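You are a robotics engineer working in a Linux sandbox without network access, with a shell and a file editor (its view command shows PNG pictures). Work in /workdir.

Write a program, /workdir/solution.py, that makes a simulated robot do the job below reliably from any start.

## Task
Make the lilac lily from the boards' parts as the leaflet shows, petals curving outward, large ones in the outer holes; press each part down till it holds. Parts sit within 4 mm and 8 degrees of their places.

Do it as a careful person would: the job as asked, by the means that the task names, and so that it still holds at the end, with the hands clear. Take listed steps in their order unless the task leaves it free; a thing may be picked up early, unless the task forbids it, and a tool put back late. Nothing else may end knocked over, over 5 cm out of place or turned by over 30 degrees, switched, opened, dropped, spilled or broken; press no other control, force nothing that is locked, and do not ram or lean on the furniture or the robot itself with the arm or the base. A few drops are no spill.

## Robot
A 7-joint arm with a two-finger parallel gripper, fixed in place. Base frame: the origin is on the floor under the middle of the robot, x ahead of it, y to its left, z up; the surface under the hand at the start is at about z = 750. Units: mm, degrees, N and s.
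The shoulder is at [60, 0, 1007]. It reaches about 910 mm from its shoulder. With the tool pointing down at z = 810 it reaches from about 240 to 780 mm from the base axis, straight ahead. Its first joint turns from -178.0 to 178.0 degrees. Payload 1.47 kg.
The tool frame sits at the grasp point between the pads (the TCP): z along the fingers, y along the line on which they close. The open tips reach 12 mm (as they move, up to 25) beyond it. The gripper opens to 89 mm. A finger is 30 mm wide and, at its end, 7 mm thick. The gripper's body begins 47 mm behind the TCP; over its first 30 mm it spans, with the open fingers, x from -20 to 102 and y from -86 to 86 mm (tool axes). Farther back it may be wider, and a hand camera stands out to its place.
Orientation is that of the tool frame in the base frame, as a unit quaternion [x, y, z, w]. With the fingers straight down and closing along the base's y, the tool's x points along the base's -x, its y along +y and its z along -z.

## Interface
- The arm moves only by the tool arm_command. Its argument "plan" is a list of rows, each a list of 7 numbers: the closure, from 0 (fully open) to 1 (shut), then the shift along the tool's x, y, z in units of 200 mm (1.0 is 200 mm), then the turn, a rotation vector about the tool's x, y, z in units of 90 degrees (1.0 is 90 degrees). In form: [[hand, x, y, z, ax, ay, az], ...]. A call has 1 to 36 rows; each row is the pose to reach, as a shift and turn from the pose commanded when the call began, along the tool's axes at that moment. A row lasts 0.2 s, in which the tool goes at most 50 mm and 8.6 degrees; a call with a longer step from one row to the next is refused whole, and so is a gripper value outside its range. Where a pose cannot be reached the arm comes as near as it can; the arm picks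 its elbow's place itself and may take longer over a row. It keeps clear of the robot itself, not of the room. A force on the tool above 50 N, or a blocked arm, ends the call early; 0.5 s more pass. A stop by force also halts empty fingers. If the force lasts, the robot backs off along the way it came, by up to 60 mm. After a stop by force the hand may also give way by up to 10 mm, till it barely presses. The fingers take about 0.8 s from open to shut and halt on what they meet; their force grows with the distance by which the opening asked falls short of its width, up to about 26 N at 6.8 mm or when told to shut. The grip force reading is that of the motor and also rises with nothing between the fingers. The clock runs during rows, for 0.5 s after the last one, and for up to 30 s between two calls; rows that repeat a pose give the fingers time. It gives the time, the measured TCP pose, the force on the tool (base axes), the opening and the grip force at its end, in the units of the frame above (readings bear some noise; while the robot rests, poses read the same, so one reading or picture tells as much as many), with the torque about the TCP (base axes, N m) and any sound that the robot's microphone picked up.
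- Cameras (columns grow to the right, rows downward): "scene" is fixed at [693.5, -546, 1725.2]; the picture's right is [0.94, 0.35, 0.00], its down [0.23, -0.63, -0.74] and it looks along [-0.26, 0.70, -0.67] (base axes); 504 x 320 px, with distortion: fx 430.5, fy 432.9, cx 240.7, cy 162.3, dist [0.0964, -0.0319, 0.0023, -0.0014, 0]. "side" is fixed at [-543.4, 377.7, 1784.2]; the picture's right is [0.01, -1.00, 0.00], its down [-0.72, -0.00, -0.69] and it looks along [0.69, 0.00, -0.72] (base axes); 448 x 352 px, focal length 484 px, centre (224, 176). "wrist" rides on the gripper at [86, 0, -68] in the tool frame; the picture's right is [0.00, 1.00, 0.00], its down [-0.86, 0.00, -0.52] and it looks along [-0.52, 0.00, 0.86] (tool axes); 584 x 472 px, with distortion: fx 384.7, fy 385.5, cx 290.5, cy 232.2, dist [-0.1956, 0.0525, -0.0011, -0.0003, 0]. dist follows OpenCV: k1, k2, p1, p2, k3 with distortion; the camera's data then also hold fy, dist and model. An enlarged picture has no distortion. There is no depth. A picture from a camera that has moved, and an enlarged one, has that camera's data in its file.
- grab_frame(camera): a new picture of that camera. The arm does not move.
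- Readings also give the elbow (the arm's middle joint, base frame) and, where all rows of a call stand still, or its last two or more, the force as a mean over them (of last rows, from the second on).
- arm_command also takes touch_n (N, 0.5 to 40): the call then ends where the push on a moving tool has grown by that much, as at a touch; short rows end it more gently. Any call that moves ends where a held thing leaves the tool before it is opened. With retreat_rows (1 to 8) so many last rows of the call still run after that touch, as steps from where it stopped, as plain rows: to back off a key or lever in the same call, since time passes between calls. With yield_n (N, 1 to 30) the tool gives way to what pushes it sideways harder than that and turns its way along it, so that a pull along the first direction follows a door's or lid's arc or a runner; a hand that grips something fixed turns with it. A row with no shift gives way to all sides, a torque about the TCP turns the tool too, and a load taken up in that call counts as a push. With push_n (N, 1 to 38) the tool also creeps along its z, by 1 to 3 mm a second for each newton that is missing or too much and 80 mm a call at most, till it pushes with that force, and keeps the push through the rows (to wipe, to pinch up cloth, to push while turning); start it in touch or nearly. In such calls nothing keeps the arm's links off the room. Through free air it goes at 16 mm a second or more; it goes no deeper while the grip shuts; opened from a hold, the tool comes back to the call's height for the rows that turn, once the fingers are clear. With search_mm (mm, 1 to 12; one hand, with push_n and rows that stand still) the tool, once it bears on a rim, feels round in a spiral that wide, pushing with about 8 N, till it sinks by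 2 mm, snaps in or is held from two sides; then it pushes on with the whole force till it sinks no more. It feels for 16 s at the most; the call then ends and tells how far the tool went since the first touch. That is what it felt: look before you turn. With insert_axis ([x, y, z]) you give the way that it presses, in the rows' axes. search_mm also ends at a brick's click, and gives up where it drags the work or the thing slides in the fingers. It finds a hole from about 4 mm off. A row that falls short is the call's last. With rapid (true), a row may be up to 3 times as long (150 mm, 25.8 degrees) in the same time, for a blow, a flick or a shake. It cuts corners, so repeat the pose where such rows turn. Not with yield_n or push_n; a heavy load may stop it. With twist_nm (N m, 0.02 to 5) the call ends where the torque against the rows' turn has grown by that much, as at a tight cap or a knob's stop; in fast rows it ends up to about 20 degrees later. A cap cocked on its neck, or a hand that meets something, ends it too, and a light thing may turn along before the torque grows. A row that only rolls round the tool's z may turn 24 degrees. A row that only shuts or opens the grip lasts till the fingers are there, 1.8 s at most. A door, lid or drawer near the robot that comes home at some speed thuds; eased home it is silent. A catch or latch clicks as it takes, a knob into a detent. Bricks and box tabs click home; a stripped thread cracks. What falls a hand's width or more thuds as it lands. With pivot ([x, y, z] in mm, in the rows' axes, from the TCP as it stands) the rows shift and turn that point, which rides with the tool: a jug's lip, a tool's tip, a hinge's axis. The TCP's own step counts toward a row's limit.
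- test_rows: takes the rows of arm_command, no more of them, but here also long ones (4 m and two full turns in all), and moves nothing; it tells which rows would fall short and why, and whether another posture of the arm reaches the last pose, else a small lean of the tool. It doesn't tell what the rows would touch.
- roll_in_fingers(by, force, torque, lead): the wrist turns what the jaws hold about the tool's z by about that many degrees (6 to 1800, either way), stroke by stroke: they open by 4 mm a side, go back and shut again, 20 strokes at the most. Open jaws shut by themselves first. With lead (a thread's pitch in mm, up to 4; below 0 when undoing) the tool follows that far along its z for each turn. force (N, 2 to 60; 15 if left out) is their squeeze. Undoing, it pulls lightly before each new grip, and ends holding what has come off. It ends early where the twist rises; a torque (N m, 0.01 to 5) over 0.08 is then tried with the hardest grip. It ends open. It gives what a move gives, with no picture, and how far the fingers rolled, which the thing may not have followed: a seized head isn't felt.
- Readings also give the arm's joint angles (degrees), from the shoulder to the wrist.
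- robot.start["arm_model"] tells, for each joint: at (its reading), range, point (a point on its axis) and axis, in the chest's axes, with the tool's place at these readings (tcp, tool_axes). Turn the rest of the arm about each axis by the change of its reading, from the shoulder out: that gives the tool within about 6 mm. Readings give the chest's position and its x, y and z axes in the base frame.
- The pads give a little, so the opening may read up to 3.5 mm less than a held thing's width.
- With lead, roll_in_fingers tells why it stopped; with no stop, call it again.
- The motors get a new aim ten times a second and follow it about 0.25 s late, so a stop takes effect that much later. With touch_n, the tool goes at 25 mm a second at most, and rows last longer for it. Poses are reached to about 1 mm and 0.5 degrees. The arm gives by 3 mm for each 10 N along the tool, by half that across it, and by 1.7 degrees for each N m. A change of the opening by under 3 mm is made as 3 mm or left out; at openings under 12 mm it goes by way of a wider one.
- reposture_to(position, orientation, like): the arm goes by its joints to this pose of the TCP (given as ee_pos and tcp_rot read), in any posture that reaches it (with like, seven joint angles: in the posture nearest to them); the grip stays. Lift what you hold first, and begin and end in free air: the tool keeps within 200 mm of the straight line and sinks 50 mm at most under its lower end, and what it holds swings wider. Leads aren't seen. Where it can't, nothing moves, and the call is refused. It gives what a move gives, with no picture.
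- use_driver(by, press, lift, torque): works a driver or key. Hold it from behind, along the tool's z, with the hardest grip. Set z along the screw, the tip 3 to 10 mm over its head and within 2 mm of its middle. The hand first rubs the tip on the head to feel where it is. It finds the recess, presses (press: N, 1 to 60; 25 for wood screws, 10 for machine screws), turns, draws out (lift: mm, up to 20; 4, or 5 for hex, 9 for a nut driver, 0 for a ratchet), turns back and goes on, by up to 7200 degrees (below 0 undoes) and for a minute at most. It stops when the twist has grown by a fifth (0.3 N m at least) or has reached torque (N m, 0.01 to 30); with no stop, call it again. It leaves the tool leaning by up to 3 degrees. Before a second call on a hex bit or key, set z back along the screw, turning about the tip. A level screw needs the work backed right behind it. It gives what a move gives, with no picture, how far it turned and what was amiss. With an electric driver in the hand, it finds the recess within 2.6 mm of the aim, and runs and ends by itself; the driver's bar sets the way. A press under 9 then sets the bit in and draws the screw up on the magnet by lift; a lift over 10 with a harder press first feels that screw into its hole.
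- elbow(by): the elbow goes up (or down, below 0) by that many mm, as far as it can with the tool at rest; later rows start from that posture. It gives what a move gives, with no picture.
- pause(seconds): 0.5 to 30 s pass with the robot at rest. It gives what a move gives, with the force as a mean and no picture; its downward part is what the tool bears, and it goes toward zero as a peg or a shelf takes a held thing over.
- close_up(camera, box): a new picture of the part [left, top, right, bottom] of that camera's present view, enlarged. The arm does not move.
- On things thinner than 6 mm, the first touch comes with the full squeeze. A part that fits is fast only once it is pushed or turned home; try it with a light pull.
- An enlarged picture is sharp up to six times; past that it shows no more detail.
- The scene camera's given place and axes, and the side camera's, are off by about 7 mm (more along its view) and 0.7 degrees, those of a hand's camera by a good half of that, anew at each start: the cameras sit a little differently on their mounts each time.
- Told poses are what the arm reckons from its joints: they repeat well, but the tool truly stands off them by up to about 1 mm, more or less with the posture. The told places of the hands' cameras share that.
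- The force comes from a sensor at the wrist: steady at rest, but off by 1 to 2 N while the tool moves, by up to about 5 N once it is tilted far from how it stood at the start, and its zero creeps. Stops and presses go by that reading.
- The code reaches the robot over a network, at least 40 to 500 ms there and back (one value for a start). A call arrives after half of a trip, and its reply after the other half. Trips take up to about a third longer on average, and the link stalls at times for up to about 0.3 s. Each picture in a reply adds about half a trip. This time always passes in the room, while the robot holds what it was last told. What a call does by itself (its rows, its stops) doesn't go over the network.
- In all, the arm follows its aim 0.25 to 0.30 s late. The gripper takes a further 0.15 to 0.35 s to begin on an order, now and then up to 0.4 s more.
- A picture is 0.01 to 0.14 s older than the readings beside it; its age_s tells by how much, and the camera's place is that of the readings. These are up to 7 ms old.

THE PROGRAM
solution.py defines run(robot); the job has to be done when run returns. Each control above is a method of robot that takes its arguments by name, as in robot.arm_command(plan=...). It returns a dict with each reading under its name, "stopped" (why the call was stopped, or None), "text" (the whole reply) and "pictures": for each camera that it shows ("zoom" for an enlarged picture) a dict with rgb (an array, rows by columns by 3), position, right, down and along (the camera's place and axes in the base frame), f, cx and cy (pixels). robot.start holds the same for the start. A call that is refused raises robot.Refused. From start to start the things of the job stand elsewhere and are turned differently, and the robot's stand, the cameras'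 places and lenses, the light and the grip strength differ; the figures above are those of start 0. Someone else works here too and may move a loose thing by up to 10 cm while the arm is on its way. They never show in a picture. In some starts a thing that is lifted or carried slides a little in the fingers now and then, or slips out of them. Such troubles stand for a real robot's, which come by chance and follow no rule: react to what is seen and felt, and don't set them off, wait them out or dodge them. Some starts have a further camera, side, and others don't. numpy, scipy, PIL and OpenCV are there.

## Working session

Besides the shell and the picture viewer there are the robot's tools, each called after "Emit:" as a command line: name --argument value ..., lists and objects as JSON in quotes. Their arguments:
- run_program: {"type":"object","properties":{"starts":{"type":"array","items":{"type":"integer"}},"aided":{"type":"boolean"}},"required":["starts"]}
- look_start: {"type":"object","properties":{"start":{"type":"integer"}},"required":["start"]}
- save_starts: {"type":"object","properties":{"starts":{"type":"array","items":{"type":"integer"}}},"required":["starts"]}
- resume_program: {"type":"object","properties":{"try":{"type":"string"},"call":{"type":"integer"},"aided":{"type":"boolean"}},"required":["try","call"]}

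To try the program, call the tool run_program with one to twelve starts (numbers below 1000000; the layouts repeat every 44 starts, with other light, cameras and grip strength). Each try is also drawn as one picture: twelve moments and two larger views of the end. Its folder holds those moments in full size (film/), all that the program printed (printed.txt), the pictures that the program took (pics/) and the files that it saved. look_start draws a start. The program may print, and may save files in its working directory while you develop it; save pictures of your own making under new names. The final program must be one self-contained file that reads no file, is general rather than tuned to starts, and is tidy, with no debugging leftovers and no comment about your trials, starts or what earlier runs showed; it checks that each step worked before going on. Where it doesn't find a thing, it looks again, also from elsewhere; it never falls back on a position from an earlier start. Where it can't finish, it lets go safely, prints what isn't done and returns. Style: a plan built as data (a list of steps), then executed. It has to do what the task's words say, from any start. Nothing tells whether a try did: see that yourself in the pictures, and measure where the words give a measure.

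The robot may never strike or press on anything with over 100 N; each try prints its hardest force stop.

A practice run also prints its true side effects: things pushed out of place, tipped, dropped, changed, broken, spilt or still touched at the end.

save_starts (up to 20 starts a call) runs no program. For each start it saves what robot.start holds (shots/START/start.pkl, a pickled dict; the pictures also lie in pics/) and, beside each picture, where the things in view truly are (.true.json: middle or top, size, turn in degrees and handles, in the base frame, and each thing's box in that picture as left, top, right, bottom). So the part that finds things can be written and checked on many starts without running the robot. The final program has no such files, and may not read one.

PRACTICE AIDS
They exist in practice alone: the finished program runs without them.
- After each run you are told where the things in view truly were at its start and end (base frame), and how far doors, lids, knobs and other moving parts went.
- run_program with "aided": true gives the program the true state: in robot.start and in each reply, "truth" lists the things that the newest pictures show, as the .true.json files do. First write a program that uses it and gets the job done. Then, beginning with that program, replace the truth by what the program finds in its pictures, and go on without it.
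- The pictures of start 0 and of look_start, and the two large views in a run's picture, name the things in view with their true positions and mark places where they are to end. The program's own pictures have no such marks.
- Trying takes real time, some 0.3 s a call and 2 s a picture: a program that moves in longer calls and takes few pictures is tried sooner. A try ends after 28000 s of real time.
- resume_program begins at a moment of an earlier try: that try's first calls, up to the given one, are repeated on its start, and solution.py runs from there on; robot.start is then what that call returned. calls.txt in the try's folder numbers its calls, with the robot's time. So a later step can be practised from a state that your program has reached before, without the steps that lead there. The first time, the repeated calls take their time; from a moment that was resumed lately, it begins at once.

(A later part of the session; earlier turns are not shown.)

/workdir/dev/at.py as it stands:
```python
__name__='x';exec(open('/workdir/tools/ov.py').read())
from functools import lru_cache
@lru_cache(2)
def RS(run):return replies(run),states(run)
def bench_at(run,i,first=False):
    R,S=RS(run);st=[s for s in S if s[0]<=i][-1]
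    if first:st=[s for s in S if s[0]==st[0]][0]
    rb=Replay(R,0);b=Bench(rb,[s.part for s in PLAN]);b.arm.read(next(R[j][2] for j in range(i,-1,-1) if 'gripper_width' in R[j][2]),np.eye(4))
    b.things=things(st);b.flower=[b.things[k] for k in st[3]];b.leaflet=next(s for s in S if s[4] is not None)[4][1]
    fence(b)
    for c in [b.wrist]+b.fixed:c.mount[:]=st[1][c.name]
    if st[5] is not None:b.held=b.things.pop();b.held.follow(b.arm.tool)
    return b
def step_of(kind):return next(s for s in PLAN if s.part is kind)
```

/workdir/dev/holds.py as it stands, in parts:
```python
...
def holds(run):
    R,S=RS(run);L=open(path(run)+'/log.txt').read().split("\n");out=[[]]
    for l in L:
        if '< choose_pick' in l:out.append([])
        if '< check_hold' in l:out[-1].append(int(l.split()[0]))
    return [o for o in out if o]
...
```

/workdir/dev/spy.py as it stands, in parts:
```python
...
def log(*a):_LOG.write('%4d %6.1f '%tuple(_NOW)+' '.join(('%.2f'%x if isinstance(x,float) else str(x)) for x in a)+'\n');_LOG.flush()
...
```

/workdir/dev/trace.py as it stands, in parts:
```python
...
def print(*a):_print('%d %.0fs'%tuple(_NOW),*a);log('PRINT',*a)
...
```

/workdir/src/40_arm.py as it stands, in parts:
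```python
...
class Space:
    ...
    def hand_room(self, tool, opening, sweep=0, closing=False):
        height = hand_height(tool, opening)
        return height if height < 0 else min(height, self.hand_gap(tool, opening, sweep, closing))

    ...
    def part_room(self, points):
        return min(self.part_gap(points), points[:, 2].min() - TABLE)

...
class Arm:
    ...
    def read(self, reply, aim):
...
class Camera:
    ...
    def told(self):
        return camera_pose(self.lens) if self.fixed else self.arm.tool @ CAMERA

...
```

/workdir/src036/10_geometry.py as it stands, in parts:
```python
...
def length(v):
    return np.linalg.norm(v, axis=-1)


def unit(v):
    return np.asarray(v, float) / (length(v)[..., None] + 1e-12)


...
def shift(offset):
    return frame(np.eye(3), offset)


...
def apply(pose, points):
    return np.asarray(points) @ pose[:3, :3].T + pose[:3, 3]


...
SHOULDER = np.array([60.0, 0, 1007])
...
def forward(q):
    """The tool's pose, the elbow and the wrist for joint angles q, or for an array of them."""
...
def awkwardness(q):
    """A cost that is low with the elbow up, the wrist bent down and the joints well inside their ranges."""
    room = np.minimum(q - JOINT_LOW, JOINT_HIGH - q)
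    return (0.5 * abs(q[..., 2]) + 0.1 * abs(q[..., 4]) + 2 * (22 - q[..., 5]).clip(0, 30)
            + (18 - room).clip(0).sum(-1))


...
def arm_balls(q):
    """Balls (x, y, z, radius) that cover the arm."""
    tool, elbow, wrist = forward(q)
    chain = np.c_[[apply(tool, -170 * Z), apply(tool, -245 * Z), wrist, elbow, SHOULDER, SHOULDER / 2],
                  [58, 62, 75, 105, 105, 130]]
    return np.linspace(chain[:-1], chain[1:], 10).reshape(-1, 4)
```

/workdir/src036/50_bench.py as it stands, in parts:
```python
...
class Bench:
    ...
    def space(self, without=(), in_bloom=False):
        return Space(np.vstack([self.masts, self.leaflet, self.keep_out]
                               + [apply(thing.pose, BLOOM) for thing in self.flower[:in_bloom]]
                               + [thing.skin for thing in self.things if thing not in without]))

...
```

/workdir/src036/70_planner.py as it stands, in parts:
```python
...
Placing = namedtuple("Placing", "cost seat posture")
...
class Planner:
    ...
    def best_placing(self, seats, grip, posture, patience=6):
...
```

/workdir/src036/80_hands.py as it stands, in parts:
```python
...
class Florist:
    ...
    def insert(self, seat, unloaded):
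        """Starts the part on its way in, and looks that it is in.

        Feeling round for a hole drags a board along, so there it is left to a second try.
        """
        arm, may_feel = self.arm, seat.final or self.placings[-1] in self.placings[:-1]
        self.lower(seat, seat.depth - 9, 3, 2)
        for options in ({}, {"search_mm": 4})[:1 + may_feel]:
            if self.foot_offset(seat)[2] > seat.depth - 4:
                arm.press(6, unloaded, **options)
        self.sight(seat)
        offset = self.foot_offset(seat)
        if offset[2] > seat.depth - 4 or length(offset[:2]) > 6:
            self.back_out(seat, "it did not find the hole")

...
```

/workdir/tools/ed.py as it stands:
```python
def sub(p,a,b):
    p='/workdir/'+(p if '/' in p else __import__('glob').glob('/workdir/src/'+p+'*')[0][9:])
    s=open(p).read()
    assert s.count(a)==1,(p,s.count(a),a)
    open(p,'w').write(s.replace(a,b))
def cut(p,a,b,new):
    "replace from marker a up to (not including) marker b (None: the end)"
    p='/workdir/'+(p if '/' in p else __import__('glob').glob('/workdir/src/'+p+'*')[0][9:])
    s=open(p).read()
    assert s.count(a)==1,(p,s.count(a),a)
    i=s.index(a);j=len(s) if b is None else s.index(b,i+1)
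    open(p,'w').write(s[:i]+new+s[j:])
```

View /workdir/view/m.png

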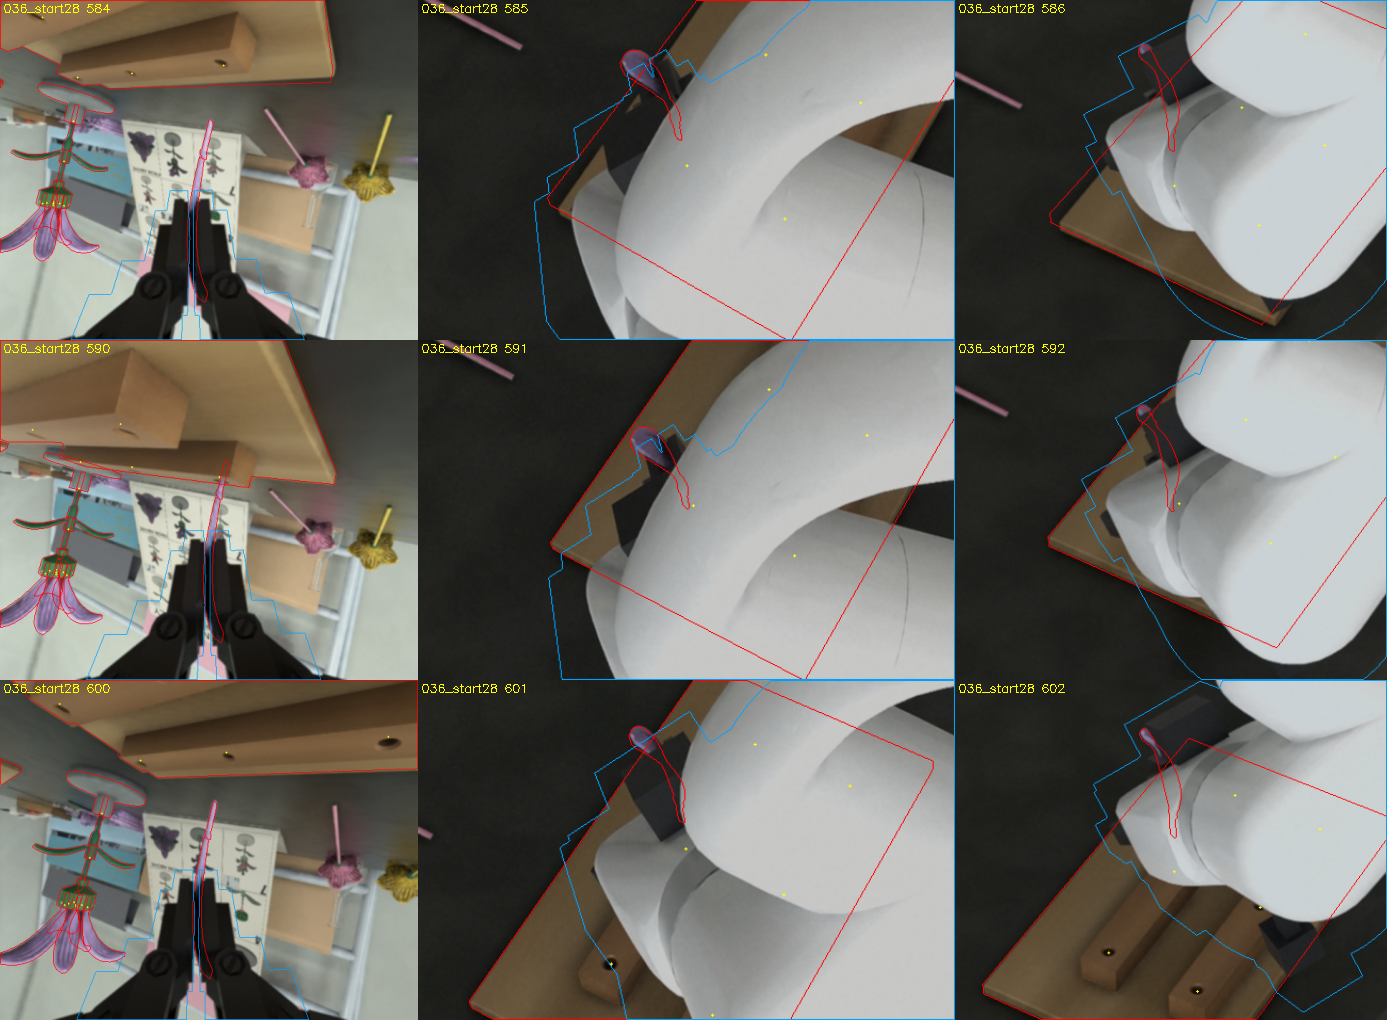

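```bash
cd /workdir && cat src/60* src/70*
```

```text
# ---------------------------------------------------------------- ways to hold the parts

# hold: the tool's pose in the part's frame. lead: the same from its foot, once it is squeezed.
# shut: the opening that is asked for. rolls: the fingers turn the part square to them as they close.
# serves: the most that it is good for.
Grip = namedtuple("Grip", "hold lead width shut rolls serves cost")
MOVE, STAND, HOME = range(3)
BLADES = {LARGE: LARGE_BLADE, SMALL: SMALL_BLADE}
FLATTEST = 0.48


def between_pads(points, tool, opening):
    """Those points, in the tool frame, that the pads would close on."""
    local = apply(inverse(tool), points)
    behind_tips = tip_depth(opening) - local[:, 2]
    return local[(abs(local[:, 0]) < 15) & (behind_tips > 0) & (behind_tips < 38)]


def grips_at(kind, site, leans, depths, shut=0.0, rolls=False, serves=HOME, cost=0):
    """Grips that close along a site's y, lean from its -z and reach beyond it by the depths."""
    grips = []
    for lean, depth, flip in product(leans, depths, (0, 180)):
        tool = site @ spin(1, 180 + lean) @ spin(2, flip) @ shift((depth - tip_depth(16)) * Z)
        across = between_pads(kind.shape.skin, tool @ shift(rolls * (19 - depth) * Z), 16)[:, 1]
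        width = np.ptp(across)
        hold = tool @ shift([0, across.min() + width / 2, tip_depth(16) - tip_depth(width)])
        lead = inverse(Thing(kind, np.eye(4), hold, FLATTEST).foot) @ hold
        grips.append(Grip(hold, lead, width, shut * width, rolls, serves,
                          cost + 1.5 * (max(depths) - depth)))
    return grips


def face_site(blade, station):
    spine, normal = blade_spine(blade)
    return shift(spine[station]) @ aligning(-Y, normal[station])


def edge_site(blade, station):
    return shift(apply(face_site(blade, station), -4 * Y)) @ spin(2, 90)


def both_ways(*angles):
    return sorted({sign * angle for angle in angles for sign in (1, -1)})


def round_grips(kind, height, leans, depths, **how):
    return [grip for yaw in range(0, 180, 15) for grip in grips_at(
        kind, shift(height * Z) @ spin(2, yaw), both_ways(*leans), depths, **how)]


def petal_grips(kind, edges, reach):
    """A petal is pressed home by its edges; the pads have to reach so far over its widest place."""
    blade, grips = BLADES[kind], []
    for station in (3, 4, 5, 6, 7, 9):
        depths = [depth for depth in range(-6, 9, 2) if depth + blade.widths[station] > 7]
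        grips += grips_at(kind, face_site(blade, station), both_ways(55, 65, 75, 90, 115), depths,
                          rolls=True, serves=STAND if station < 9 else MOVE, cost=4 * abs(station - 5))
    for station in edges:
        for grip in grips_at(kind, edge_site(blade, station), range(-150, 151, 15), (2, 5, 8, 11, 14)):
            x, _, z = apply(inverse(grip.hold), edge_site(blade, 7)[:3, 3])
            cover = min(tip_depth(grip.width) - z, 19 - abs(x))
            grips.append(grip._replace(serves=HOME if cover > reach else STAND,
                                       cost=2.5 * max(0, 12 - cover)))
    return grips


def leaf_grips():
    """The leaf pair is held lightly, as its bore closes in a firm grip."""
    grips = grips_at(LEAVES, shift(10 * Z), both_ways(0, 15, 30, 45, 150, 180), (-4, -1, 2, 5), shut=0.87)
    grips = [grip for grip in grips if grip.width < 15]
    for yaw in (90, -90):
        grips += grips_at(LEAVES, spin(2, yaw) @ face_site(LEAF_BLADE, 5), both_ways(70, 90),
                          (0, 3, 6, 9), shut=0.55, rolls=True, cost=20)
    return grips


def rough_grips(part):
    """Firm grips on any stretch of a part as it lies, to take it to where it can be gripped well."""
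    shape, level, grips = part.kind.shape, frame(part.pose[:3, :3].T), []
    for point, yaw, tilt in product(shape.sample(14), range(0, 180, 30), (0, 30, -30)):
        site = shift(point) @ level @ spin(2, yaw) @ spin(0, tilt)
        for grip in grips_at(part.kind, site, both_ways(0, 25, 50), (5, 9), serves=MOVE):
            _, y, z = between_pads(shape.skin, grip.hold, grip.width).T
            contact = max(z[side * y > (side * y).max() - 1.5].min() for side in (1, -1))
            bite = tip_depth(grip.width) - contact
            if grip.width < 50 and bite > 1:
                grips.append(grip._replace(cost=20 + grip.width + 6 * max(0, 7 - bite)))
    return grips


GRIP_MAKERS = {
    STEM: lambda: (round_grips(STEM, 122, (0, 15, 30), [12])
                   + round_grips(STEM, 67, (45, 55, 65), range(-4, 9, 2), cost=15)),
    LEAVES: leaf_grips,
    CALYX: lambda: round_grips(CALYX, 28, (0, 15, 30, 45, 60, 90, 135, 180), (5, 9)),
    LARGE: lambda: petal_grips(LARGE, (4, 6, 7, 8, 9), 9),
    SMALL: lambda: petal_grips(SMALL, (5, 7, 8, 9), -2),
    STAMENS: lambda: round_grips(STAMENS, 92, (0, 15, 30, 45, 55), range(-3, 13, 3))}


@lru_cache
def grips_of(kind):
    return GRIP_MAKERS[kind]()


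# ---------------------------------------------------------------- choosing grips and seats

HOVER = 10      # the gap over a seat at which a part is lined up
LIFT = 60       # a part is lifted by this much before it is carried
APPROACH = 70   # the hand takes a last look from this far behind a grip
HANDY = 105     # a pick that costs more than this is awkward
CROWDED = 260   # within this distance the flower may be in the hand's way

# play: the fingers open at least this much wider than a part. room: the least gap around the hand.
Leeway = namedtuple("Leeway", "play room")
ROOMY, TIGHT = Leeway(8, 1.5), Leeway(4, 0.2)


class Seat(namedtuple("Seat", "base spot turn depth final cost", defaults=[0, False, 0])):
    """A place for a part on a base; the part goes on or in by `depth`."""

    @property
    def pose(self):
        base = self.base.pose
        return shift(apply(base, self.spot)) @ spin(2, heading(base[:3, 0])) @ self.turn

    @property
    def demand(self):
        return HOME if self.final else STAND if self.depth else MOVE


Pick = namedtuple("Pick", "cost part grip opening posture seat")
Placing = namedtuple("Placing", "cost seat posture")

# Which way may be up, in a part's own frame, when it is set on the table; the handiest ways first.
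# From the last of them, petals and leaves tip over onto their sides.
PETAL_RESTS = [[(1, -0.45, 0.3), (-1, -0.45, 0.3), (0, -1, 0.6)],
               [(side * x, y, z) for side in (1, -1)
                for x, y, z in ((1, 0.3, -0.1), (0.8, 0.4, 0.5), (0.5, 0.3, 0.8))]]
RESTS = {LARGE: PETAL_RESTS, SMALL: PETAL_RESTS, CALYX: [[Z], [X, Y, -X, -Y]],
         LEAVES: [[Z], [(0, 1, 0.25), (0, -1, 0.25)], [(1, 0, 0.1), (-1, 0, 0.1)]]}


def pick_pose(part, grip):
    """Where the tool goes for a grip, and how wide the part is between the fingers there."""
    tool, skin = part.pose @ grip.hold, part.skin
    if grip.rolls:
        pinched = apply(tool, between_pads(skin, tool, grip.width))
        roll = untwist(aligning(tool[:3, 1], tool[:3, 1] * [1, 1, 0]))
        tool = about(pinched[pinched[:, 2].argmin()], twist(roll / max(1, length(roll) / 50))) @ tool
    local = apply(inverse(tool), skin)
    across = np.r_[0, local[(abs(local[:, 0]) < 17) & (local[:, 2] < tip_depth(16) + 2), 1]]
    return tool @ shift((across.min() + across.max()) / 2 * Y), min(np.ptp(across), OPEN - ROOMY.play)


def closed_opening(grip):
    return max(grip.shut, 0.7 * grip.width)


def release_opening(grip):
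    return grip.width + (24 if grip.rolls else 4.5)


class Planner:
    """Finds a grip on a part and a seat for it that the arm has room and reach for."""

    def __init__(self, bench, step, part, leeway=ROOMY, in_bloom=False):
        self.bench, self.step, self.part, self.leeway = bench, step, part, leeway
        points = bench.space([part], in_bloom).points
        x, y, z = apply(inverse(part.pose), points).T
        pin = (np.hypot(x, y) < 5) & (z > 3) & (z < 19) & (part.kind is LEAVES)
        self.space, self.on_pin = Space(points[~pin]), pin.any()
        self.homeless, self.trials = set(), 0
        self.own = Space(part.kind.shape.skin)

    def destinations(self, up):
        """Lists of seats, best first, for a part that lay with `up` on top."""
        yield self.final_seats() if self.part.kind is self.step.part else []
        yield [] if self.part.kind in (LEAVES, CALYX) else self.stands()
        yield from self.rests(up)

    def rests(self, up):
        handier = True
        for ups in RESTS.get(self.part.kind, []):
            handier = handier and between(np.array(ups), up).min() > 45
            yield sum(map(self.free_spots, ups), []) if handier else []
        yield self.free_spots(up)

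    def final_seats(self):
        step, bench = self.step, self.bench
        base = bench.the(step.base)
        offset = heading(bench.the(step.facing).pose[:3, 0]) - heading(base.pose[:3, 0])
        seats = [Seat(base, spot, spin(2, offset + yaw), step.depth, True) for spot, yaw in step.places]
        taken = [thing.pose[:3, 3] for thing in bench.things
                 if thing.kind is step.part and thing is not self.part]
        return [seat for seat in seats if all(length(seat.pose[:3, 3] - at) > 12 for at in taken)]

    def stands(self):
        """The free holes of the boards."""
        seats, skin = [], self.own.points[::5]
        for base in map(self.bench.the, (STEM_BOARD, PETAL_BOARD)):
            around = self.bench.space([self.part, base])
            holes = [Seat(base, hole - 15 * Z, spin(2, yaw), 16.5)
                     for hole in base.kind.shape.holes for yaw in range(0, 360, 20)]
            seats += [seat for seat in holes if around.part_gap(apply(seat.pose, skin)) > 8]
        return seats

    def free_spots(self, up):
        """Spots on the bare table, beside and between the boards."""
        base, turn = self.bench.the(PETAL_BOARD), aligning(up, Z) @ shift(-self.part.kind.shape.middle)
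        turn = shift(-apply(turn, self.own.points)[:, 2].min() * Z) @ turn
        places = apply(self.bench.row, RESTING_SPOTS)
        beside, overhead = (self.space.tree.query(places + height * Z)[0] for height in (0, 150))
        cost = (0.1 * abs(length(places[:, :2]) - 520) - beside.clip(0, 70) - 0.4 * overhead.clip(0, 120)
                - 0.3 * length(places - self.bench.the(HOLDER).middle).clip(0, CROWDED)
                - 0.3 * RESTING_SPOTS[:, 1].clip(None, 30) + 0.03 * length(places - self.part.middle))
        spots = apply(inverse(base.pose), places)
        seats = [Seat(base, spot + drop * Z, spin(2, yaw) @ turn, cost=drop)
                 for spot in spots[cost.argsort()[:4:3]] for drop in (1, 12, 25) for yaw in range(0, 360, 45)]
        return [seat._replace(cost=seat.cost + 25 * max(0, self.foot_first(seat.pose) + 0.4))
                for seat in seats]

    def foot_first(self, pose):
        """How much a part's foot points at the robot; so laid, it is hard to grip for standing it up."""
        return unit(pose[:3, :3] @ self.part.kind.shape.middle)[:2] @ unit(pose[:2, 3])

    @cached_property
    def rough_grips(self):
        return rough_grips(self.part)

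    def best_pick(self, seats, avoid):
        """The best grip on the part for these seats, if possible unlike those to avoid."""
        if not seats:
            return None
        part, ups = self.part, np.unique(np.round([seat.turn[2, :3] for seat in seats], 3), axis=0)
        grips = [grip for grip in grips_of(part.kind) + ([] if seats[0].depth else self.rough_grips)
                 if self.suits(grip, seats[0])]
        holds, rolls = np.array([grip.hold for grip in grips]), [grip.rolls for grip in grips]
        tools = part.pose @ holds
        first, slant = between(tools[:, :3, 2], -Z), abs(tools[:, 2, 1])
        last = between(holds[:, None, :3, 2], -ups).min(1)
        hides_foot = (holds[:, :3, 0] * holds[:, :3, 3]).sum(1) > 5
        tries = sum(turn_between(holds, other.hold @ spin(2, flip)) < 12
                    for other in avoid for flip in (0, 180))
        costs = ([grip.cost for grip in grips] + 0.15 * first + (first - 48).clip(0) + 0.3 * last
                 + (last - 60).clip(0) + 25 * slant ** 2 + 25 * hides_foot * bool(seats[0].depth)
                 + 25 * tries)
        usable = (first < 65) & (last < 100) & (slant < np.where(rolls, 0.85, 0.7)) & (tries < 4)
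        self.trials = 0
        return cheapest([(costs[k], grips[k]) for k in np.flatnonzero(usable)],
                        lambda cost, grip: self.pick(cost, grip, part, seats), 4)

    def suits(self, grip, seat):
        clamps_pin = self.on_pin and grip.shut < 0.8 * grip.width
        return grip.serves >= seat.demand and not clamps_pin

    def pick(self, cost, grip, part, seats):
        if id(grip) in self.homeless if seats[0].final else self.trials > 600:
            return None
        space, (tool, width), (play, least) = self.space, pick_pose(part, grip), self.leeway
        opening, shut, joints = width + play, closed_opening(grip), self.bench.arm.joints
        if min(hand_height(tool, opening), hand_height(tool, shut)) < 1.5:
            return None
        room = space.hand_gap(tool, opening, APPROACH, closing=part.kind is not LEAVES)
        if (room < least or space.hand_gap(tool, shut) < least
                or self.own.hand_gap(inverse(part.pose) @ tool, opening) < least):
            return None
        posture = space.posture(tool @ shift(-APPROACH * Z), joints, [tool, shift(LIFT * Z) @ tool])
        if posture is None:
            return None
        placing = self.best_placing(seats, grip, posture, 2)
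        if not placing:
            self.homeless.update([id(grip)] * seats[0].final)
            return None
        if not any(space.route(posture, q, NARROW) for q in (tucked(posture), joints)):
            self.trials += 50
            return None
        cost += (2 * max(0, 4 - room) + 0.3 * awkwardness(posture) + 0.02 * abs(posture - joints).max()
                 + placing.cost)
        wider = min(OPEN, opening + 6)
        has_room = space.hand_gap(tool, wider, APPROACH) >= min(room, 4) and hand_height(tool, wider) > 1
        return Pick(cost, part, grip, wider if has_room else opening, posture, placing.seat)

    def best_placing(self, seats, grip, posture, patience=6):
        options, start = [], forward(posture)[0]
        for seat in seats:
            tool = seat.pose @ grip.lead
            backward = -tool[:2, 2] @ unit(tool[:2, 3])
            if self.suits(grip, seat) and (seat.depth or abs(tool[2, 1]) < 0.85):
                brink = self.bench.brink(apply(seat.pose, self.part.kind.shape.middle))
                options.append((15 * max(0, backward + 0.3) + 0.02 * turn_between(tool, start) + 0.1 * brink
                                + 0.015 * length((tool - start)[:3, 3]) + seat.cost, seat, tool))
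        return cheapest(options, lambda *option: self.placing(*option, grip, posture), patience)

    def placing(self, cost, seat, tool, grip, near):
        """As they let go of a small petal, the fingers may brush the large ones."""
        space, hover = self.space, shift((seat.depth + HOVER) * Z)
        opening = release_opening(grip) - 5.5 * (seat.final and self.part.kind is SMALL)
        height, least = hand_height(tool, opening), self.leeway.room
        if height < least or not len(postures(hover @ tool)):
            return None
        self.trials += 1
        room = space.hand_gap(tool, opening, APPROACH)
        if (room < least or space.hand_gap(hover @ tool, grip.width) < least
                or space.posture(hover @ tool, near, [tool]) is None):
            return None
        cost += 4 * max(0, 6 - room) + 0.8 * max(0, 25 - height) * bool(seat.depth)
        back = max(space.way_out(tool, opening), self.own.way_out(grip.lead, opening))
        skin, inward = apply(hover @ seat.pose, self.own.points[::4]), -unit(tool[:3, 3] * [1, 1, 0])
        for entry in (20 * Z, 45 * Z, 20 * Z + 60 * inward, 20 * Z + 70 * seat.pose[:3, 1],
                      75 * Z + 60 * inward, 80 * Z):
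            way = np.linspace(0.2, 1, 9)[:, None, None] * entry + skin
            start = shift(entry) @ hover @ tool
            if (space.part_room(way[-1]) > 15 and space.hand_room(start, grip.width) > 15
                    and space.part_room(way.reshape(-1, 3)) > 2):
                posture = space.posture(start, near, [hover @ tool, tool, tool @ shift(-back * Z)])
                if posture is not None:
                    cost += 0.3 * awkwardness(posture) + 0.02 * abs(posture - near).max()
                    return Placing(cost, seat, posture)
        return None
```

```bash
cd /workdir && cat dev/holds.py | head -40; cat > dev/vis.py <<'E'
exec(open('/workdir/dev/holds.py').read())
def clear(q,pt,eye):
    B=np.vstack([arm_balls(q),np.c_[apply(forward(q)[0],[[0,0,-80],[0,0,-130],[70,0,-90]]),[45,50,35]]]);d=unit(eye-pt);r=B[:,:3]-pt;t=(r@d).clip(0)
    return (length(r-t[:,None]*d)-B[:,3]).min()
for d in sorted(glob.glob('/workdir/runs/03[1256]_start*'))[int(sys.argv[1][1])::2]:
    run=d.split('/')[-1];R,S=RS(run);L=open(d+'/log.txt').read().split('\n');eyes=[np.array(p['position']) for c,p in R[0][2]['pictures'].items() if c!='wrist']
    def vis(i):
        j=next(j for j in range(i,-1,-1) if 'joint angles' in R[j][2]);q=np.array(R[j][2]['joint angles'],float)
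        st=[s for s in S if s[0]<=i+3 and s[5] is not None][-1];pt=apply(forward(q)[0]@st[5],[0,0,15]);return [int(clear(q,pt,e)) for e in eyes]
    first=None
    for k,l in enumerate(L):
        if '< choose_pick' in l:first=None;w=float(re.search(r' w (\S+)',l)[1]);nm=l.split('choose_pick ')[1][:5];n=0
        if '< check_hold' in l and first is None:first=int(l.split()[0])
        if '> line_up' in l and (re.search(r'(9.5|19.5)\] final',l) or 'final=True' in l) and nm in('small','large'):
            i=int(l.split()[0]);n+=1;out='ok'
            for m in L[k+1:]:
                if 'push_n' in m and out=='ok':out='press'
                if 'search_mm' in m:out='search'
                if 'PRINT' in m:out='MISS' if 'hole' in m else 'other';break
                if '< insert' in m:break
            if n==1:print(run,i,nm,'home' if 'final=True' in l else 'stand','face' if w<20 else 'edge',*vis(first),*vis(i),out)
E
export OMP_NUM_THREADS=1; python dev/vis.py x0 > /tmp/v0 & python dev/vis.py x1 > /tmp/v1; wait; cat /tmp/v0 /tmp/v1 | awk '{a=($6>0)+($7>0);b=($8>0)+($9>0);k=$4" "$5" lift"a" seat"b;n[k]++;c[k" "$10]++} END{for(k in n)print k,n[k],"press",c[k" press"]+0,"search",c[k" search"]+0,"MISS",c[k" MISS"]+0,"other",c[k" other"]+0}' | sort
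```

```text
# collects in-hand checks: [(run,[(call,state index,...)])] grouped by grip
exec(open('/workdir/dev/at.py').read())
NAME={'stem':'taped lily','leaf pair':'leaf pair','calyx':'calyx','large petal':'large lily','small petal':'small lily','stamen bunch':'lily stamen'}
def mid(th):c=th.kind.shape.corners;return apply(th.pose,(c.min(0)+c.max(0))/2)
def holds(run):
    R,S=RS(run);L=open(path(run)+'/log.txt').read().split("\n");out=[[]]
    for l in L:
        if '< choose_pick' in l:out.append([])
        if '< check_hold' in l:out[-1].append(int(l.split()[0]))
    return [o for o in out if o]
def truth(R,i,th):
    T=[t for j in (i,i-1,i-2) for t in R[j][2].get('truth',[]) if NAME[th.kind.name] in t['name']]
    return min(T,key=lambda t:length(mid(th)-t['centre'])) if T else None
def tool_at(R,i):
    r=next(R[j][2] for j in range(i,-1,-1) if 'gripper_width' in R[j][2]);return frame(Rotation.from_quat(r['tcp_rot']).as_matrix(),r['ee_pos']),r['gripper_width']
if len(sys.argv)>1 and sys.argv[1][0]=='0':
  for run in sys.argv[1:]:
    R,S=RS(run)
    for h in holds(run):
        o=[]
        for i in h[:3]:
            st=[s for s in S if s[0]==i][0];th=things(st)[-1];t=truth(R,i,th);tool,w=tool_at(R,i)
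            if t is None:break
            o.append((apply(inverse(tool),t['centre']),apply(inverse(tool),mid(th)),w,tool))
        if len(o)==3:print(run[2:],h[0],th.kind.name[:5],'w %.0f'%o[0][2],'true slip',o[1][0]-o[0][0],o[2][0]-o[0][0],'fit slip',o[2][1]-o[0][1],'down',-o[0][3][2,:3])
def views_for(R,S,i,th):
    V=[view_at(R,S,j) for j in (i-2,i-1,i)]
    for v in V:v.distance=length(th.middle-v.pose[:3,3]);v.scale=v.focus/v.distance
    return V
def debias(R):
    "for runs up to 028: moves the tool readings into the cameras' frame"
    A=[]
    for i,(n,k,r) in enumerate(R):
        if n=='close_up' and k['camera']=='wrist':tool=tool_at(R,i)[0];cam=camera_pose(r['pictures']['zoom'])@inverse(CAMERA);A.append(np.r_[(cam-tool)[:3,3],untwist(cam@inverse(tool))[3:]])
    m=np.mean(A,0)
    for n,k,r in R:
        if 'gripper_width' in r:r['ee_pos']=r['ee_pos']+m[:3];r['tcp_rot']=(Rotation.from_rotvec(m[3:],degrees=True)*Rotation.from_quat(r['tcp_rot'])).as_quat()
home edge lift1 seat2 19 press 1 search 0 MISS 0 other 0
home edge lift2 seat1 6 press 0 search 1 MISS 1 other 2
home edge lift2 seat2 237 press 6 search 8 MISS 3 other 8
stand edge lift1 seat1 2 press 1 search 0 MISS 0 other 0
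stand edge lift1 seat2 3 press 0 search 0 MISS 0 other 0
stand edge lift2 seat1 1 press 0 search 0 MISS 0 other 0
stand edge lift2 seat2 3 press 0 search 0 MISS 0 other 0
stand face lift0 seat0 5 press 0 search 0 MISS 2 other 1
stand face lift0 seat1 2 press 0 search 0 MISS 0 other 0
stand face lift0 seat2 10 press 0 search 0 MISS 1 other 0
stand face lift1 seat0 2 press 0 search 0 MISS 1 other 0
stand face lift1 seat1 57 press 13 search 0 MISS 5 other 1
stand face lift1 seat2 48 press 7 search 0 MISS 3 other 1
stand face lift2 seat0 15 press 4 search 0 MISS 2 other 0
stand face lift2 seat1 60 press 12 search 0 MISS 5 other 0
stand face lift2 seat2 39 press 4 search 0 MISS 1 other 1
```

```bash
cd /workdir && cat /tmp/v0 /tmp/v1 | grep home | grep -v ok$ | sort; python tools/tr.py '036_start66' '036_start14' '036_start57' '036_start54' 036_start10 | grep '!\|==\|SEARCH' | cut -c1-330
```

```text
031_start11 462 small home edge 43 91 85 90 other
031_start12 484 small home edge 43 59 33 92 other
031_start2 632 small home edge 60 37 1 82 search
031_start3 407 small home edge 35 38 19 69 search
031_start52 758 small home edge 47 64 87 83 MISS
031_start9 702 small home edge 52 54 81 0 MISS
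032_start21 690 small home edge 47 46 85 77 search
032_start26 484 small home edge 69 79 51 83 MISS
035_start0 528 small home edge 77 44 81 62 other
035_start0 685 small home edge 70 33 75 67 other
035_start14 1049 small home edge 42 44 71 -1 other
035_start14 1251 small home edge 26 46 79 11 press
035_start17 313 large home edge 92 24 85 44 search
035_start24 450 small home edge 74 51 94 70 press
035_start28 266 large home edge 27 36 51 57 other
035_start28 675 small home edge 33 61 72 78 search
035_start57 310 large home edge -33 50 41 23 press
035_start57 695 small home edge 14 35 66 -8 search
035_start6 508 small home edge 17 47 6 64 press
035_start66 1081 small home edge 17 86 91 51 search
035_start66 1377 small home edge 74 90 90 47 search
035_start66 1654 small home edge 65 92 94 74 press
035_start66 201 large home edge 47 83 79 90 other
035_start66 247 large home edge 53 61 80 63 search
035_start66 686 small home edge 69 79 93 68 MISS
035_start66 968 small home edge 69 98 100 104 other
036_start14 289 large home edge 8 40 57 28 other
036_start14 645 small home edge 56 33 77 20 press
036_start28 166 large home edge 31 63 49 58 press
036_start58 455 small home edge 65 52 10 -2 other
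== 036_start66
290 large c83 up[-95 -23 21] h[-24 37 70] w13.9 t38: !317 large petal: it is caught
317 large c103 up[-95 -24 20] h[-21 38 70] w13.2 t31: 5.6/26.7 m.77 [-2 0 -2 0 7 3] |340 STAND 5.6/26.7 m.87 [-2 1 1 2 -1 7] press !355 large petal: it did not find the hole |359 STAND press => T up[0 -3 100]
741 stamen c33 up[0 1 100] h[-3 -1 104] w19.8 t15: !754 stamen bunch: it was not where it had been seen
754 stamen c34 up[-4 2 100] h[-3 1 104] w19.8 t13: 21.1/27.4 m.51 [1 0 0 1 -1 5] |772 HOME press SNAP F10@787 F7@788 => T up[0 0 100] ***918.2s mf0.08 mf0.06 mf0.26 mf0.18 mf0.16 mf0.28 !801 The lily is complete.
== 036_start14
270 large c16 up[-6 -14 99] h[0 22 72] w37.3 t9: 17.2/27.5 m.59 [3 1 2 1 -3 1] |289 HOME 17.2/27.5 m.66 [2 3 4 7 -4 6] !298 large petal: it has turned in the fingers |302 STAND 17.2/28.0 m.72 [0 3 5 10 -3 9] => T up[0 -18 98]
358 large c73 up[-95 -24 21] h[-14 25 62] w13.3 t36: 5.2/26.8 m.61 [2 2 0 -1 -6 -1] |378 STAND 5.2/26.8 m.68 [3 2 0 -1 -2 1] press !392 large petal: it did not find the hole |395 STAND press => T up[-2 -14 99]
676 stamen c24 up[-1 0 100] h[0 0 105] w19.8 t1: 21.2/27.9 m.68 [0 0 2 0 0 -1] |695 HOME press SNAP F10@716 => T up[0 0 100] ***744.3s mf0.22 mf0.16 mf0.46 mf0.57 mf0.22 mf0.24 !730 The lily is complete.
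== 036_start57
141 calyx c35 up[100 -6 0] h[12 0 35] w46.0 t30: 45.9/27.5 m.59 [-2 0 2 -2 2 -2] |160 HOME 45.9/27.5 m.68 [0 7 1 26 2 13] !164 calyx: it has turned in the fingers |167 HOME press SNAP F13@178 F8@179 => T up[2 -1 100] ***222.2s
413 small c65 up[-83 -52 21] h[-17 10 66] w11.6 t33: 4.4/26.1 m.81 [1 0 -1 -5 0 3] |434 STAND 4.4/26.1 m.67 [-2 0 -1 -4 4 6] press !445 small petal: it did not find the hole |449 STAND => T up[-5 -9 100]
588 small c71 up[-62 -76 20] h[-23 8 86] w11.4 t0: !602 small petal: it was not where it had been seen
682 stamen c25 up[0 1 100] h[0 0 105] w20.0 t0: 20.7/28.0 m.64 [0 0 0 -1 0 0] |701 HOME press SNAP F8@716 => T up[0 0 100] ***762.7s mf0.10 mf0.10 mf0.11 mf0.30 mf0.26 mf0.28 !730 The lily is complete.
== 036_start54
302 large c83 up[-91 -26 33] h[-20 35 69] w13.9 t34: LEFT !329 large petal: it is not in the fingers
662 stamen c31 up[-1 0 100] h[0 0 105] w19.8 t1: 21.1/28.0 m.76 [0 0 2 0 0 1] |681 HOME press SNAP F8@696 => T up[0 0 100] ***786.5s mf0.09 mf0.10 mf0.10 mf0.18 mf0.19 mf0.24 !710 The lily is complete.
== 036_start10
266 large c20 up[-3 -11 99] h[0 22 72] w37.3 t7: !290 large petal: it is caught
290 large c21 up[-4 -11 99] h[0 19 74] w37.3 t9: !314 large petal: it is caught
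655 stamen c31 up[0 0 100] h[0 0 105] w19.8 t0: 20.8/28.0 m.74 [0 0 1 1 0 -1] |674 HOME press SNAP F9@689 => T up[0 0 100] ***934.5s mf0.20 mf0.11 mf0.20 mf0.30 mf0.09 mf0.24 !703 The lily is complete.
```

```bash
cd /workdir && PYTHONPATH=tools python - <<'E'
from ed import *
sub('10','''    chain = np.c_[[apply(tool, -170 * Z), apply(tool, -245 * Z), wrist, elbow, SHOULDER, SHOULDER / 2],
                  [58, 62, 75, 105, 105, 130]]
    return np.linspace(chain[:-1], chain[1:], 10).reshape(-1, 4)
''','''    chain = np.c_[[*apply(tool, np.outer((95, 170, 245), -Z)), wrist, elbow, SHOULDER, SHOULDER / 2],
                  [42, 58, 62, 75, 105, 105, 130]]
    return np.linspace(chain[:-1], chain[1:], 10).reshape(-1, 4)


def arm_hides(q, point, eye):
    balls, way = arm_balls(q), unit(eye - point)
    along = ((balls[:, :3] - point) @ way).clip(0)
    return (length(balls[:, :3] - point - np.outer(along, way)) < balls[:, 3]).any()

''')
sub('70','''                    cost += 0.3 * awkwardness(posture) + 0.02 * abs(posture - near).max()
                    return Placing''','''                    blind = sum(arm_hides(posture, way[-1].mean(0) - 30 * Z, camera.told[:3, 3])
                                for camera in self.bench.fixed if seat.depth)
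                    cost += 0.3 * awkwardness(posture) + 0.02 * abs(posture - near).max() + 3 * blind ** 2
                    return Placing''')
sub('70','def best_placing(self, seats, grip, posture, patience=6):','def best_placing(self, seats, grip, posture, patience=14):')
sub('80','length(offset[:2]) > 6:','length(offset[:2]) > (6 if seat.final else 10):')
E
cat dev/plantest.py | head -30; cat dev/at.py; sed -n 1,60p dev/dry.py
```

```text
exec(open('/workdir/dev/off.py').read())
class A:joints=np.array([30,-20,0,105,0,95,0.])
def load(s):
    m,l,T=pickle.load(open(f'/workdir/dev/scene{s}.pkl','rb'));K={k.name:k for k in (HOLDER,PETAL_BOARD,STEM_BOARD,*GRIP_MAKERS)}
    b=Bench.__new__(Bench);b.arm=A();b.things=[Thing(K[n],p) for n,p in T];b.flower=[b.things[2]];b.held=b.lost_at=None
    if not any(t.kind is STAMENS for t in b.things):b.things.append(Thing(STAMENS,b.things[1].pose@shift([70,-40,8])))
    b.masts=np.zeros((0,3));b.leaflet=apply(l@spin(0,-30),Shape().box((-152,-5,0),(152,10,420),12).skin);fence(b);return b
if __name__=='__main__':
  for s in sys.argv[1:]:
    b=load(s);print('==',s,'holder at %.0f'%length(b.flower[0].pose[:2,3]))
    for step in PLAN:
        out=step.part.name[:5]
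        for it in range(4):
            t0=time.time();P=[Planner(b,step,p) for p in b.loose_parts() if p.kind is step.part];pk=None
            for lists in zip(*(p.destinations(p.part.pose[2,:3]) for p in P)):
                r=[(p.best_pick(S,[]),p,S) for p,S in zip(P,lists) if S];r=[x for x in r if x[0] and (x[0].cost<100+30*it or not x[2][0].depth)]
                if r:pk,p,S=min(r,key=lambda x:x[0].cost);break
            if not pk:out+=' | FAIL %s %.1fs'%([np.round(p.part.pose[2,:3],2).tolist() for p in P],time.time()-t0);break
            pl=p.best_placing(S,pk.grip,pk.posture);tool,w=pick_pose(pk.part,pk.grip);t2=pl.seat.pose@pk.grip.lead
            out+=' | %s c%.0f g%.0f w%.0f tilt %.0f>%.0f room %.0f,%.0f %.1fs'%('HOME' if pl.seat.final else pl.seat.base.kind.name[:4] if pl.seat.depth else 'rest%d'%pl.seat.spot[2],pk.cost,pk.grip.cost,pk.grip.width,between(tool[:3,2],-Z),between(t2[:3,2],-Z),p.space.hand_gap(tool,w+8),p.space.hand_room(t2,pk.grip.width+8),time.time()-t0)
            pk.part.pose=pl.seat.pose
            if not pl.seat.depth and pk.part.kind in BLADES:
                u=np.array([.9,-.26,.34] if pk.part.kind is LARGE else [.84,-.5,.22])*[np.sign(pk.part.pose[2,0]+1e-6),1,1];pk.part.pose=about(pk.part.middle,aligning(pk.part.pose[:3,:3]@u,Z))@pk.part.pose;pk.part.pose[2,3]+=TABLE-pk.part.skin[:,2].min()
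            b.arm.joints=pl.posture
            if pl.seat.final:b.flower.append(pk.part);break
        if 'FAIL' in out or step.part in BLADES or time.time()-t0>3:print(out,flush=True)
__name__='x';exec(open('/workdir/tools/ov.py').read())
from functools import lru_cache
@lru_cache(2)
def RS(run):return replies(run),states(run)
def bench_at(run,i,first=False):
    R,S=RS(run);st=[s for s in S if s[0]<=i][-1]
    if first:st=[s for s in S if s[0]==st[0]][0]
    rb=Replay(R,0);b=Bench(rb,[s.part for s in PLAN]);b.arm.read(next(R[j][2] for j in range(i,-1,-1) if 'gripper_width' in R[j][2]),np.eye(4))
    b.things=things(st);b.flower=[b.things[k] for k in st[3]];b.leaflet=next(s for s in S if s[4] is not None)[4][1]
    fence(b)
    for c in [b.wrist]+b.fixed:c.mount[:]=st[1][c.name]
    if st[5] is not None:b.held=b.things.pop();b.held.follow(b.arm.tool)
    return b
def step_of(kind):return next(s for s in PLAN if s.part is kind)
"dry run of the planning: python dev/dry.py [drop] scenes"
exec(open('/workdir/dev/plantest.py').read().split('if __'+'name__')[0])
SIDE={LARGE:[.91,-.25,.33],SMALL:[.83,-.51,.21]}
def settle(p,u):
    p.pose=about(p.middle,aligning(p.pose[:3,:3]@u,Z))@p.pose;p.pose[2,3]+=TABLE-p.skin[:,2].min()
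def transfer(b,f,step,pk):
    t0=time.time();a=b.arm;part=pk.part;f.tried_grips.append(pk.grip);up=part.pose[2,:3]
    w=b.space().route(a.joints,pk.posture,25);tool,_=pick_pose(part,pk.grip)
    if not w:sp=b.space();print('NOWAY',a.joints.round(),pk.posture.round(),[(round(sp.room_along(q,q,25,None)),bool(sp.route(q,tucked(q),25))) for q in (a.joints,pk.posture)])
    o=' | %s c%.0f g%.0f w%.0f%s t%.0f way%s'%(part.kind.name[:5],pk.cost,pk.grip.cost,pk.grip.width,'F' if pk.grip.rolls else '',between(tool[:3,2],-Z),len(w) if w else 'NONE')
    a.joints=track(track(pk.posture,tool),shift(60*Z)@tool);a.tool=forward(a.joints)[0]
    b.things.remove(part);b.held=part;part.pose,part.tool=a.tool@inverse(pk.grip.hold),a.tool
    P=Planner(b,step,part,TIGHT);load=apply(inverse(part.tool),part.skin[::5]);pl=None
    for seats in P.destinations(up):
        if seats and (pk.seat.depth or not seats[0].depth):
            pl=P.best_placing(seats,pk.grip,a.joints)
            w=pl and b.space().route(a.joints,pl.posture,pk.grip.width,load,b.hazard)
            if w:break
            if pl:o+=' NOWAY'
    b.held=None;b.things.append(part)
    if not w:return o+' NOWHERE',False
    s=pl.seat;t2=s.pose@pk.grip.lead;W=[a.joints]+w
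    o+=' >%s t%.0f way%d hz%.0f'%('HOME' if s.final else s.base.kind.name[:4] if s.depth else 'rest%s'%apply(inverse(b.row),s.pose[:3,3])[:2].round(),between(t2[:3,2],-Z),len(w),max(b.hazard(x,y,load.mean(0)) for x,y in zip(W,W[1:])))
    part.pose=s.pose
    if not s.depth:
        u=part.pose[2,:3]
        if part.kind in BLADES:settle(part,np.multiply(SIDE[part.kind],[np.sign(u[0]+1e-6),1,1]))
    a.joints=track(pl.posture,shift(40*Z)@t2@shift(-60*Z));a.joints=pl.posture if a.joints is None else a.joints
    if s.final:b.flower.append(part)
    return o+' %.0fs'%(time.time()-t0),s.final
def do_step(b,f,step):
    out='';f.tried_grips=[]
    if not any(p.kind is step.part for p in b.loose_parts()):return 'missing'
    for it in range(5):
        t0=time.time()
        try:pk=f.choose_pick(step)
        except Stuck as e:return out+' STUCK %s'%e
        t0=time.time()-t0;o,done=transfer(b,f,step,pk);out+=o+'+%.0fs'%t0
        if done:return out
    return out+' ENDLESS'
def brief(o):return o+'\n' if any(k in o for k in('rest','NO','STUCK','END')) else ''
if __name__=='__main__':
  for s in sys.argv[1:]:
    b=load(s);f=Florist(b);print('==',s,'holder at %.0f'%length(b.flower[0].pose[:2,3]))
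    for it in range(4):
        pk=next(filter(None,(f.clearing(PLAN[0],p) for p in b.loose_parts())),None)
        if not pk:break
        print('clear d%.0f'%length((pk.part.middle-b.the(HOLDER).middle)[:2]),transfer(b,f,PLAN[0],pk)[0],flush=True)
    for step in PLAN:print(brief(do_step(b,f,step)),end='',flush=True)
```

```bash
cd /workdir && PYTHONPATH=tools python - <<'E'
from ed import *
sub('70','''                    blind = sum(arm_hides(posture, way[-1].mean(0) - 30 * Z, camera.told[:3, 3])
''','''                    blind = sum(arm_hides(posture, apply(hover @ seat.pose, 15 * Z) + entry, camera.told[:3, 3])
''')
E
python - <<'E'
p='/workdir/src/70_planner.py';s=open(p).read()
a=s.index("            if (space.part_room(way[-1]) > 15");b=s.index("        return None\n",s.index("return Placing(cost, seat, posture)"))
s=s[:a]+'''            if (space.part_room(way[-1]) < 15 or space.hand_room(start, grip.width) < 15
                    or space.part_room(way.reshape(-1, 3)) < 2):
                continue
            posture = space.posture(start, near, [hover @ tool, tool, tool @ shift(-back * Z)])
            if posture is not None:
                foot = apply(hover @ seat.pose, 15 * Z) + entry
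                blind = sum(arm_hides(posture, foot, camera.told[:3, 3]) for camera in self.bench.fixed)
                cost += 0.3 * awkwardness(posture) + 0.02 * abs(posture - near).max()
                return Placing(cost + 3 * blind ** 2 * bool(seat.depth), seat, posture)
'''+s[b:]
open(p,'w').write(s)
E
tail -32 src/70*; tools/build.sh 3000
```

```text
        return cheapest(options, lambda *option: self.placing(*option, grip, posture), patience)

    def placing(self, cost, seat, tool, grip, near):
        """As they let go of a small petal, the fingers may brush the large ones."""
        space, hover = self.space, shift((seat.depth + HOVER) * Z)
        opening = release_opening(grip) - 5.5 * (seat.final and self.part.kind is SMALL)
        height, least = hand_height(tool, opening), self.leeway.room
        if height < least or not len(postures(hover @ tool)):
            return None
        self.trials += 1
        room = space.hand_gap(tool, opening, APPROACH)
        if (room < least or space.hand_gap(hover @ tool, grip.width) < least
                or space.posture(hover @ tool, near, [tool]) is None):
            return None
        cost += 4 * max(0, 6 - room) + 0.8 * max(0, 25 - height) * bool(seat.depth)
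        back = max(space.way_out(tool, opening), self.own.way_out(grip.lead, opening))
        skin, inward = apply(hover @ seat.pose, self.own.points[::4]), -unit(tool[:3, 3] * [1, 1, 0])
        for entry in (20 * Z, 45 * Z, 20 * Z + 60 * inward, 20 * Z + 70 * seat.pose[:3, 1],
                      75 * Z + 60 * inward, 80 * Z):
            way = np.linspace(0.2, 1, 9)[:, None, None] * entry + skin
            start = shift(entry) @ hover @ tool
            if (space.part_room(way[-1]) < 15 or space.hand_room(start, grip.width) < 15
                    or space.part_room(way.reshape(-1, 3)) < 2):
                continue
            posture = space.posture(start, near, [hover @ tool, tool, tool @ shift(-back * Z)])
            if posture is not None:
                foot = apply(hover @ seat.pose, 15 * Z) + entry
                blind = sum(arm_hides(posture, foot, camera.told[:3, 3]) for camera in self.bench.fixed)
                cost += 0.3 * awkwardness(posture) + 0.02 * abs(posture - near).max()
                return Placing(cost + 3 * blind ** 2 * bool(seat.depth), seat, posture)
        return None

2221 solution.py
```

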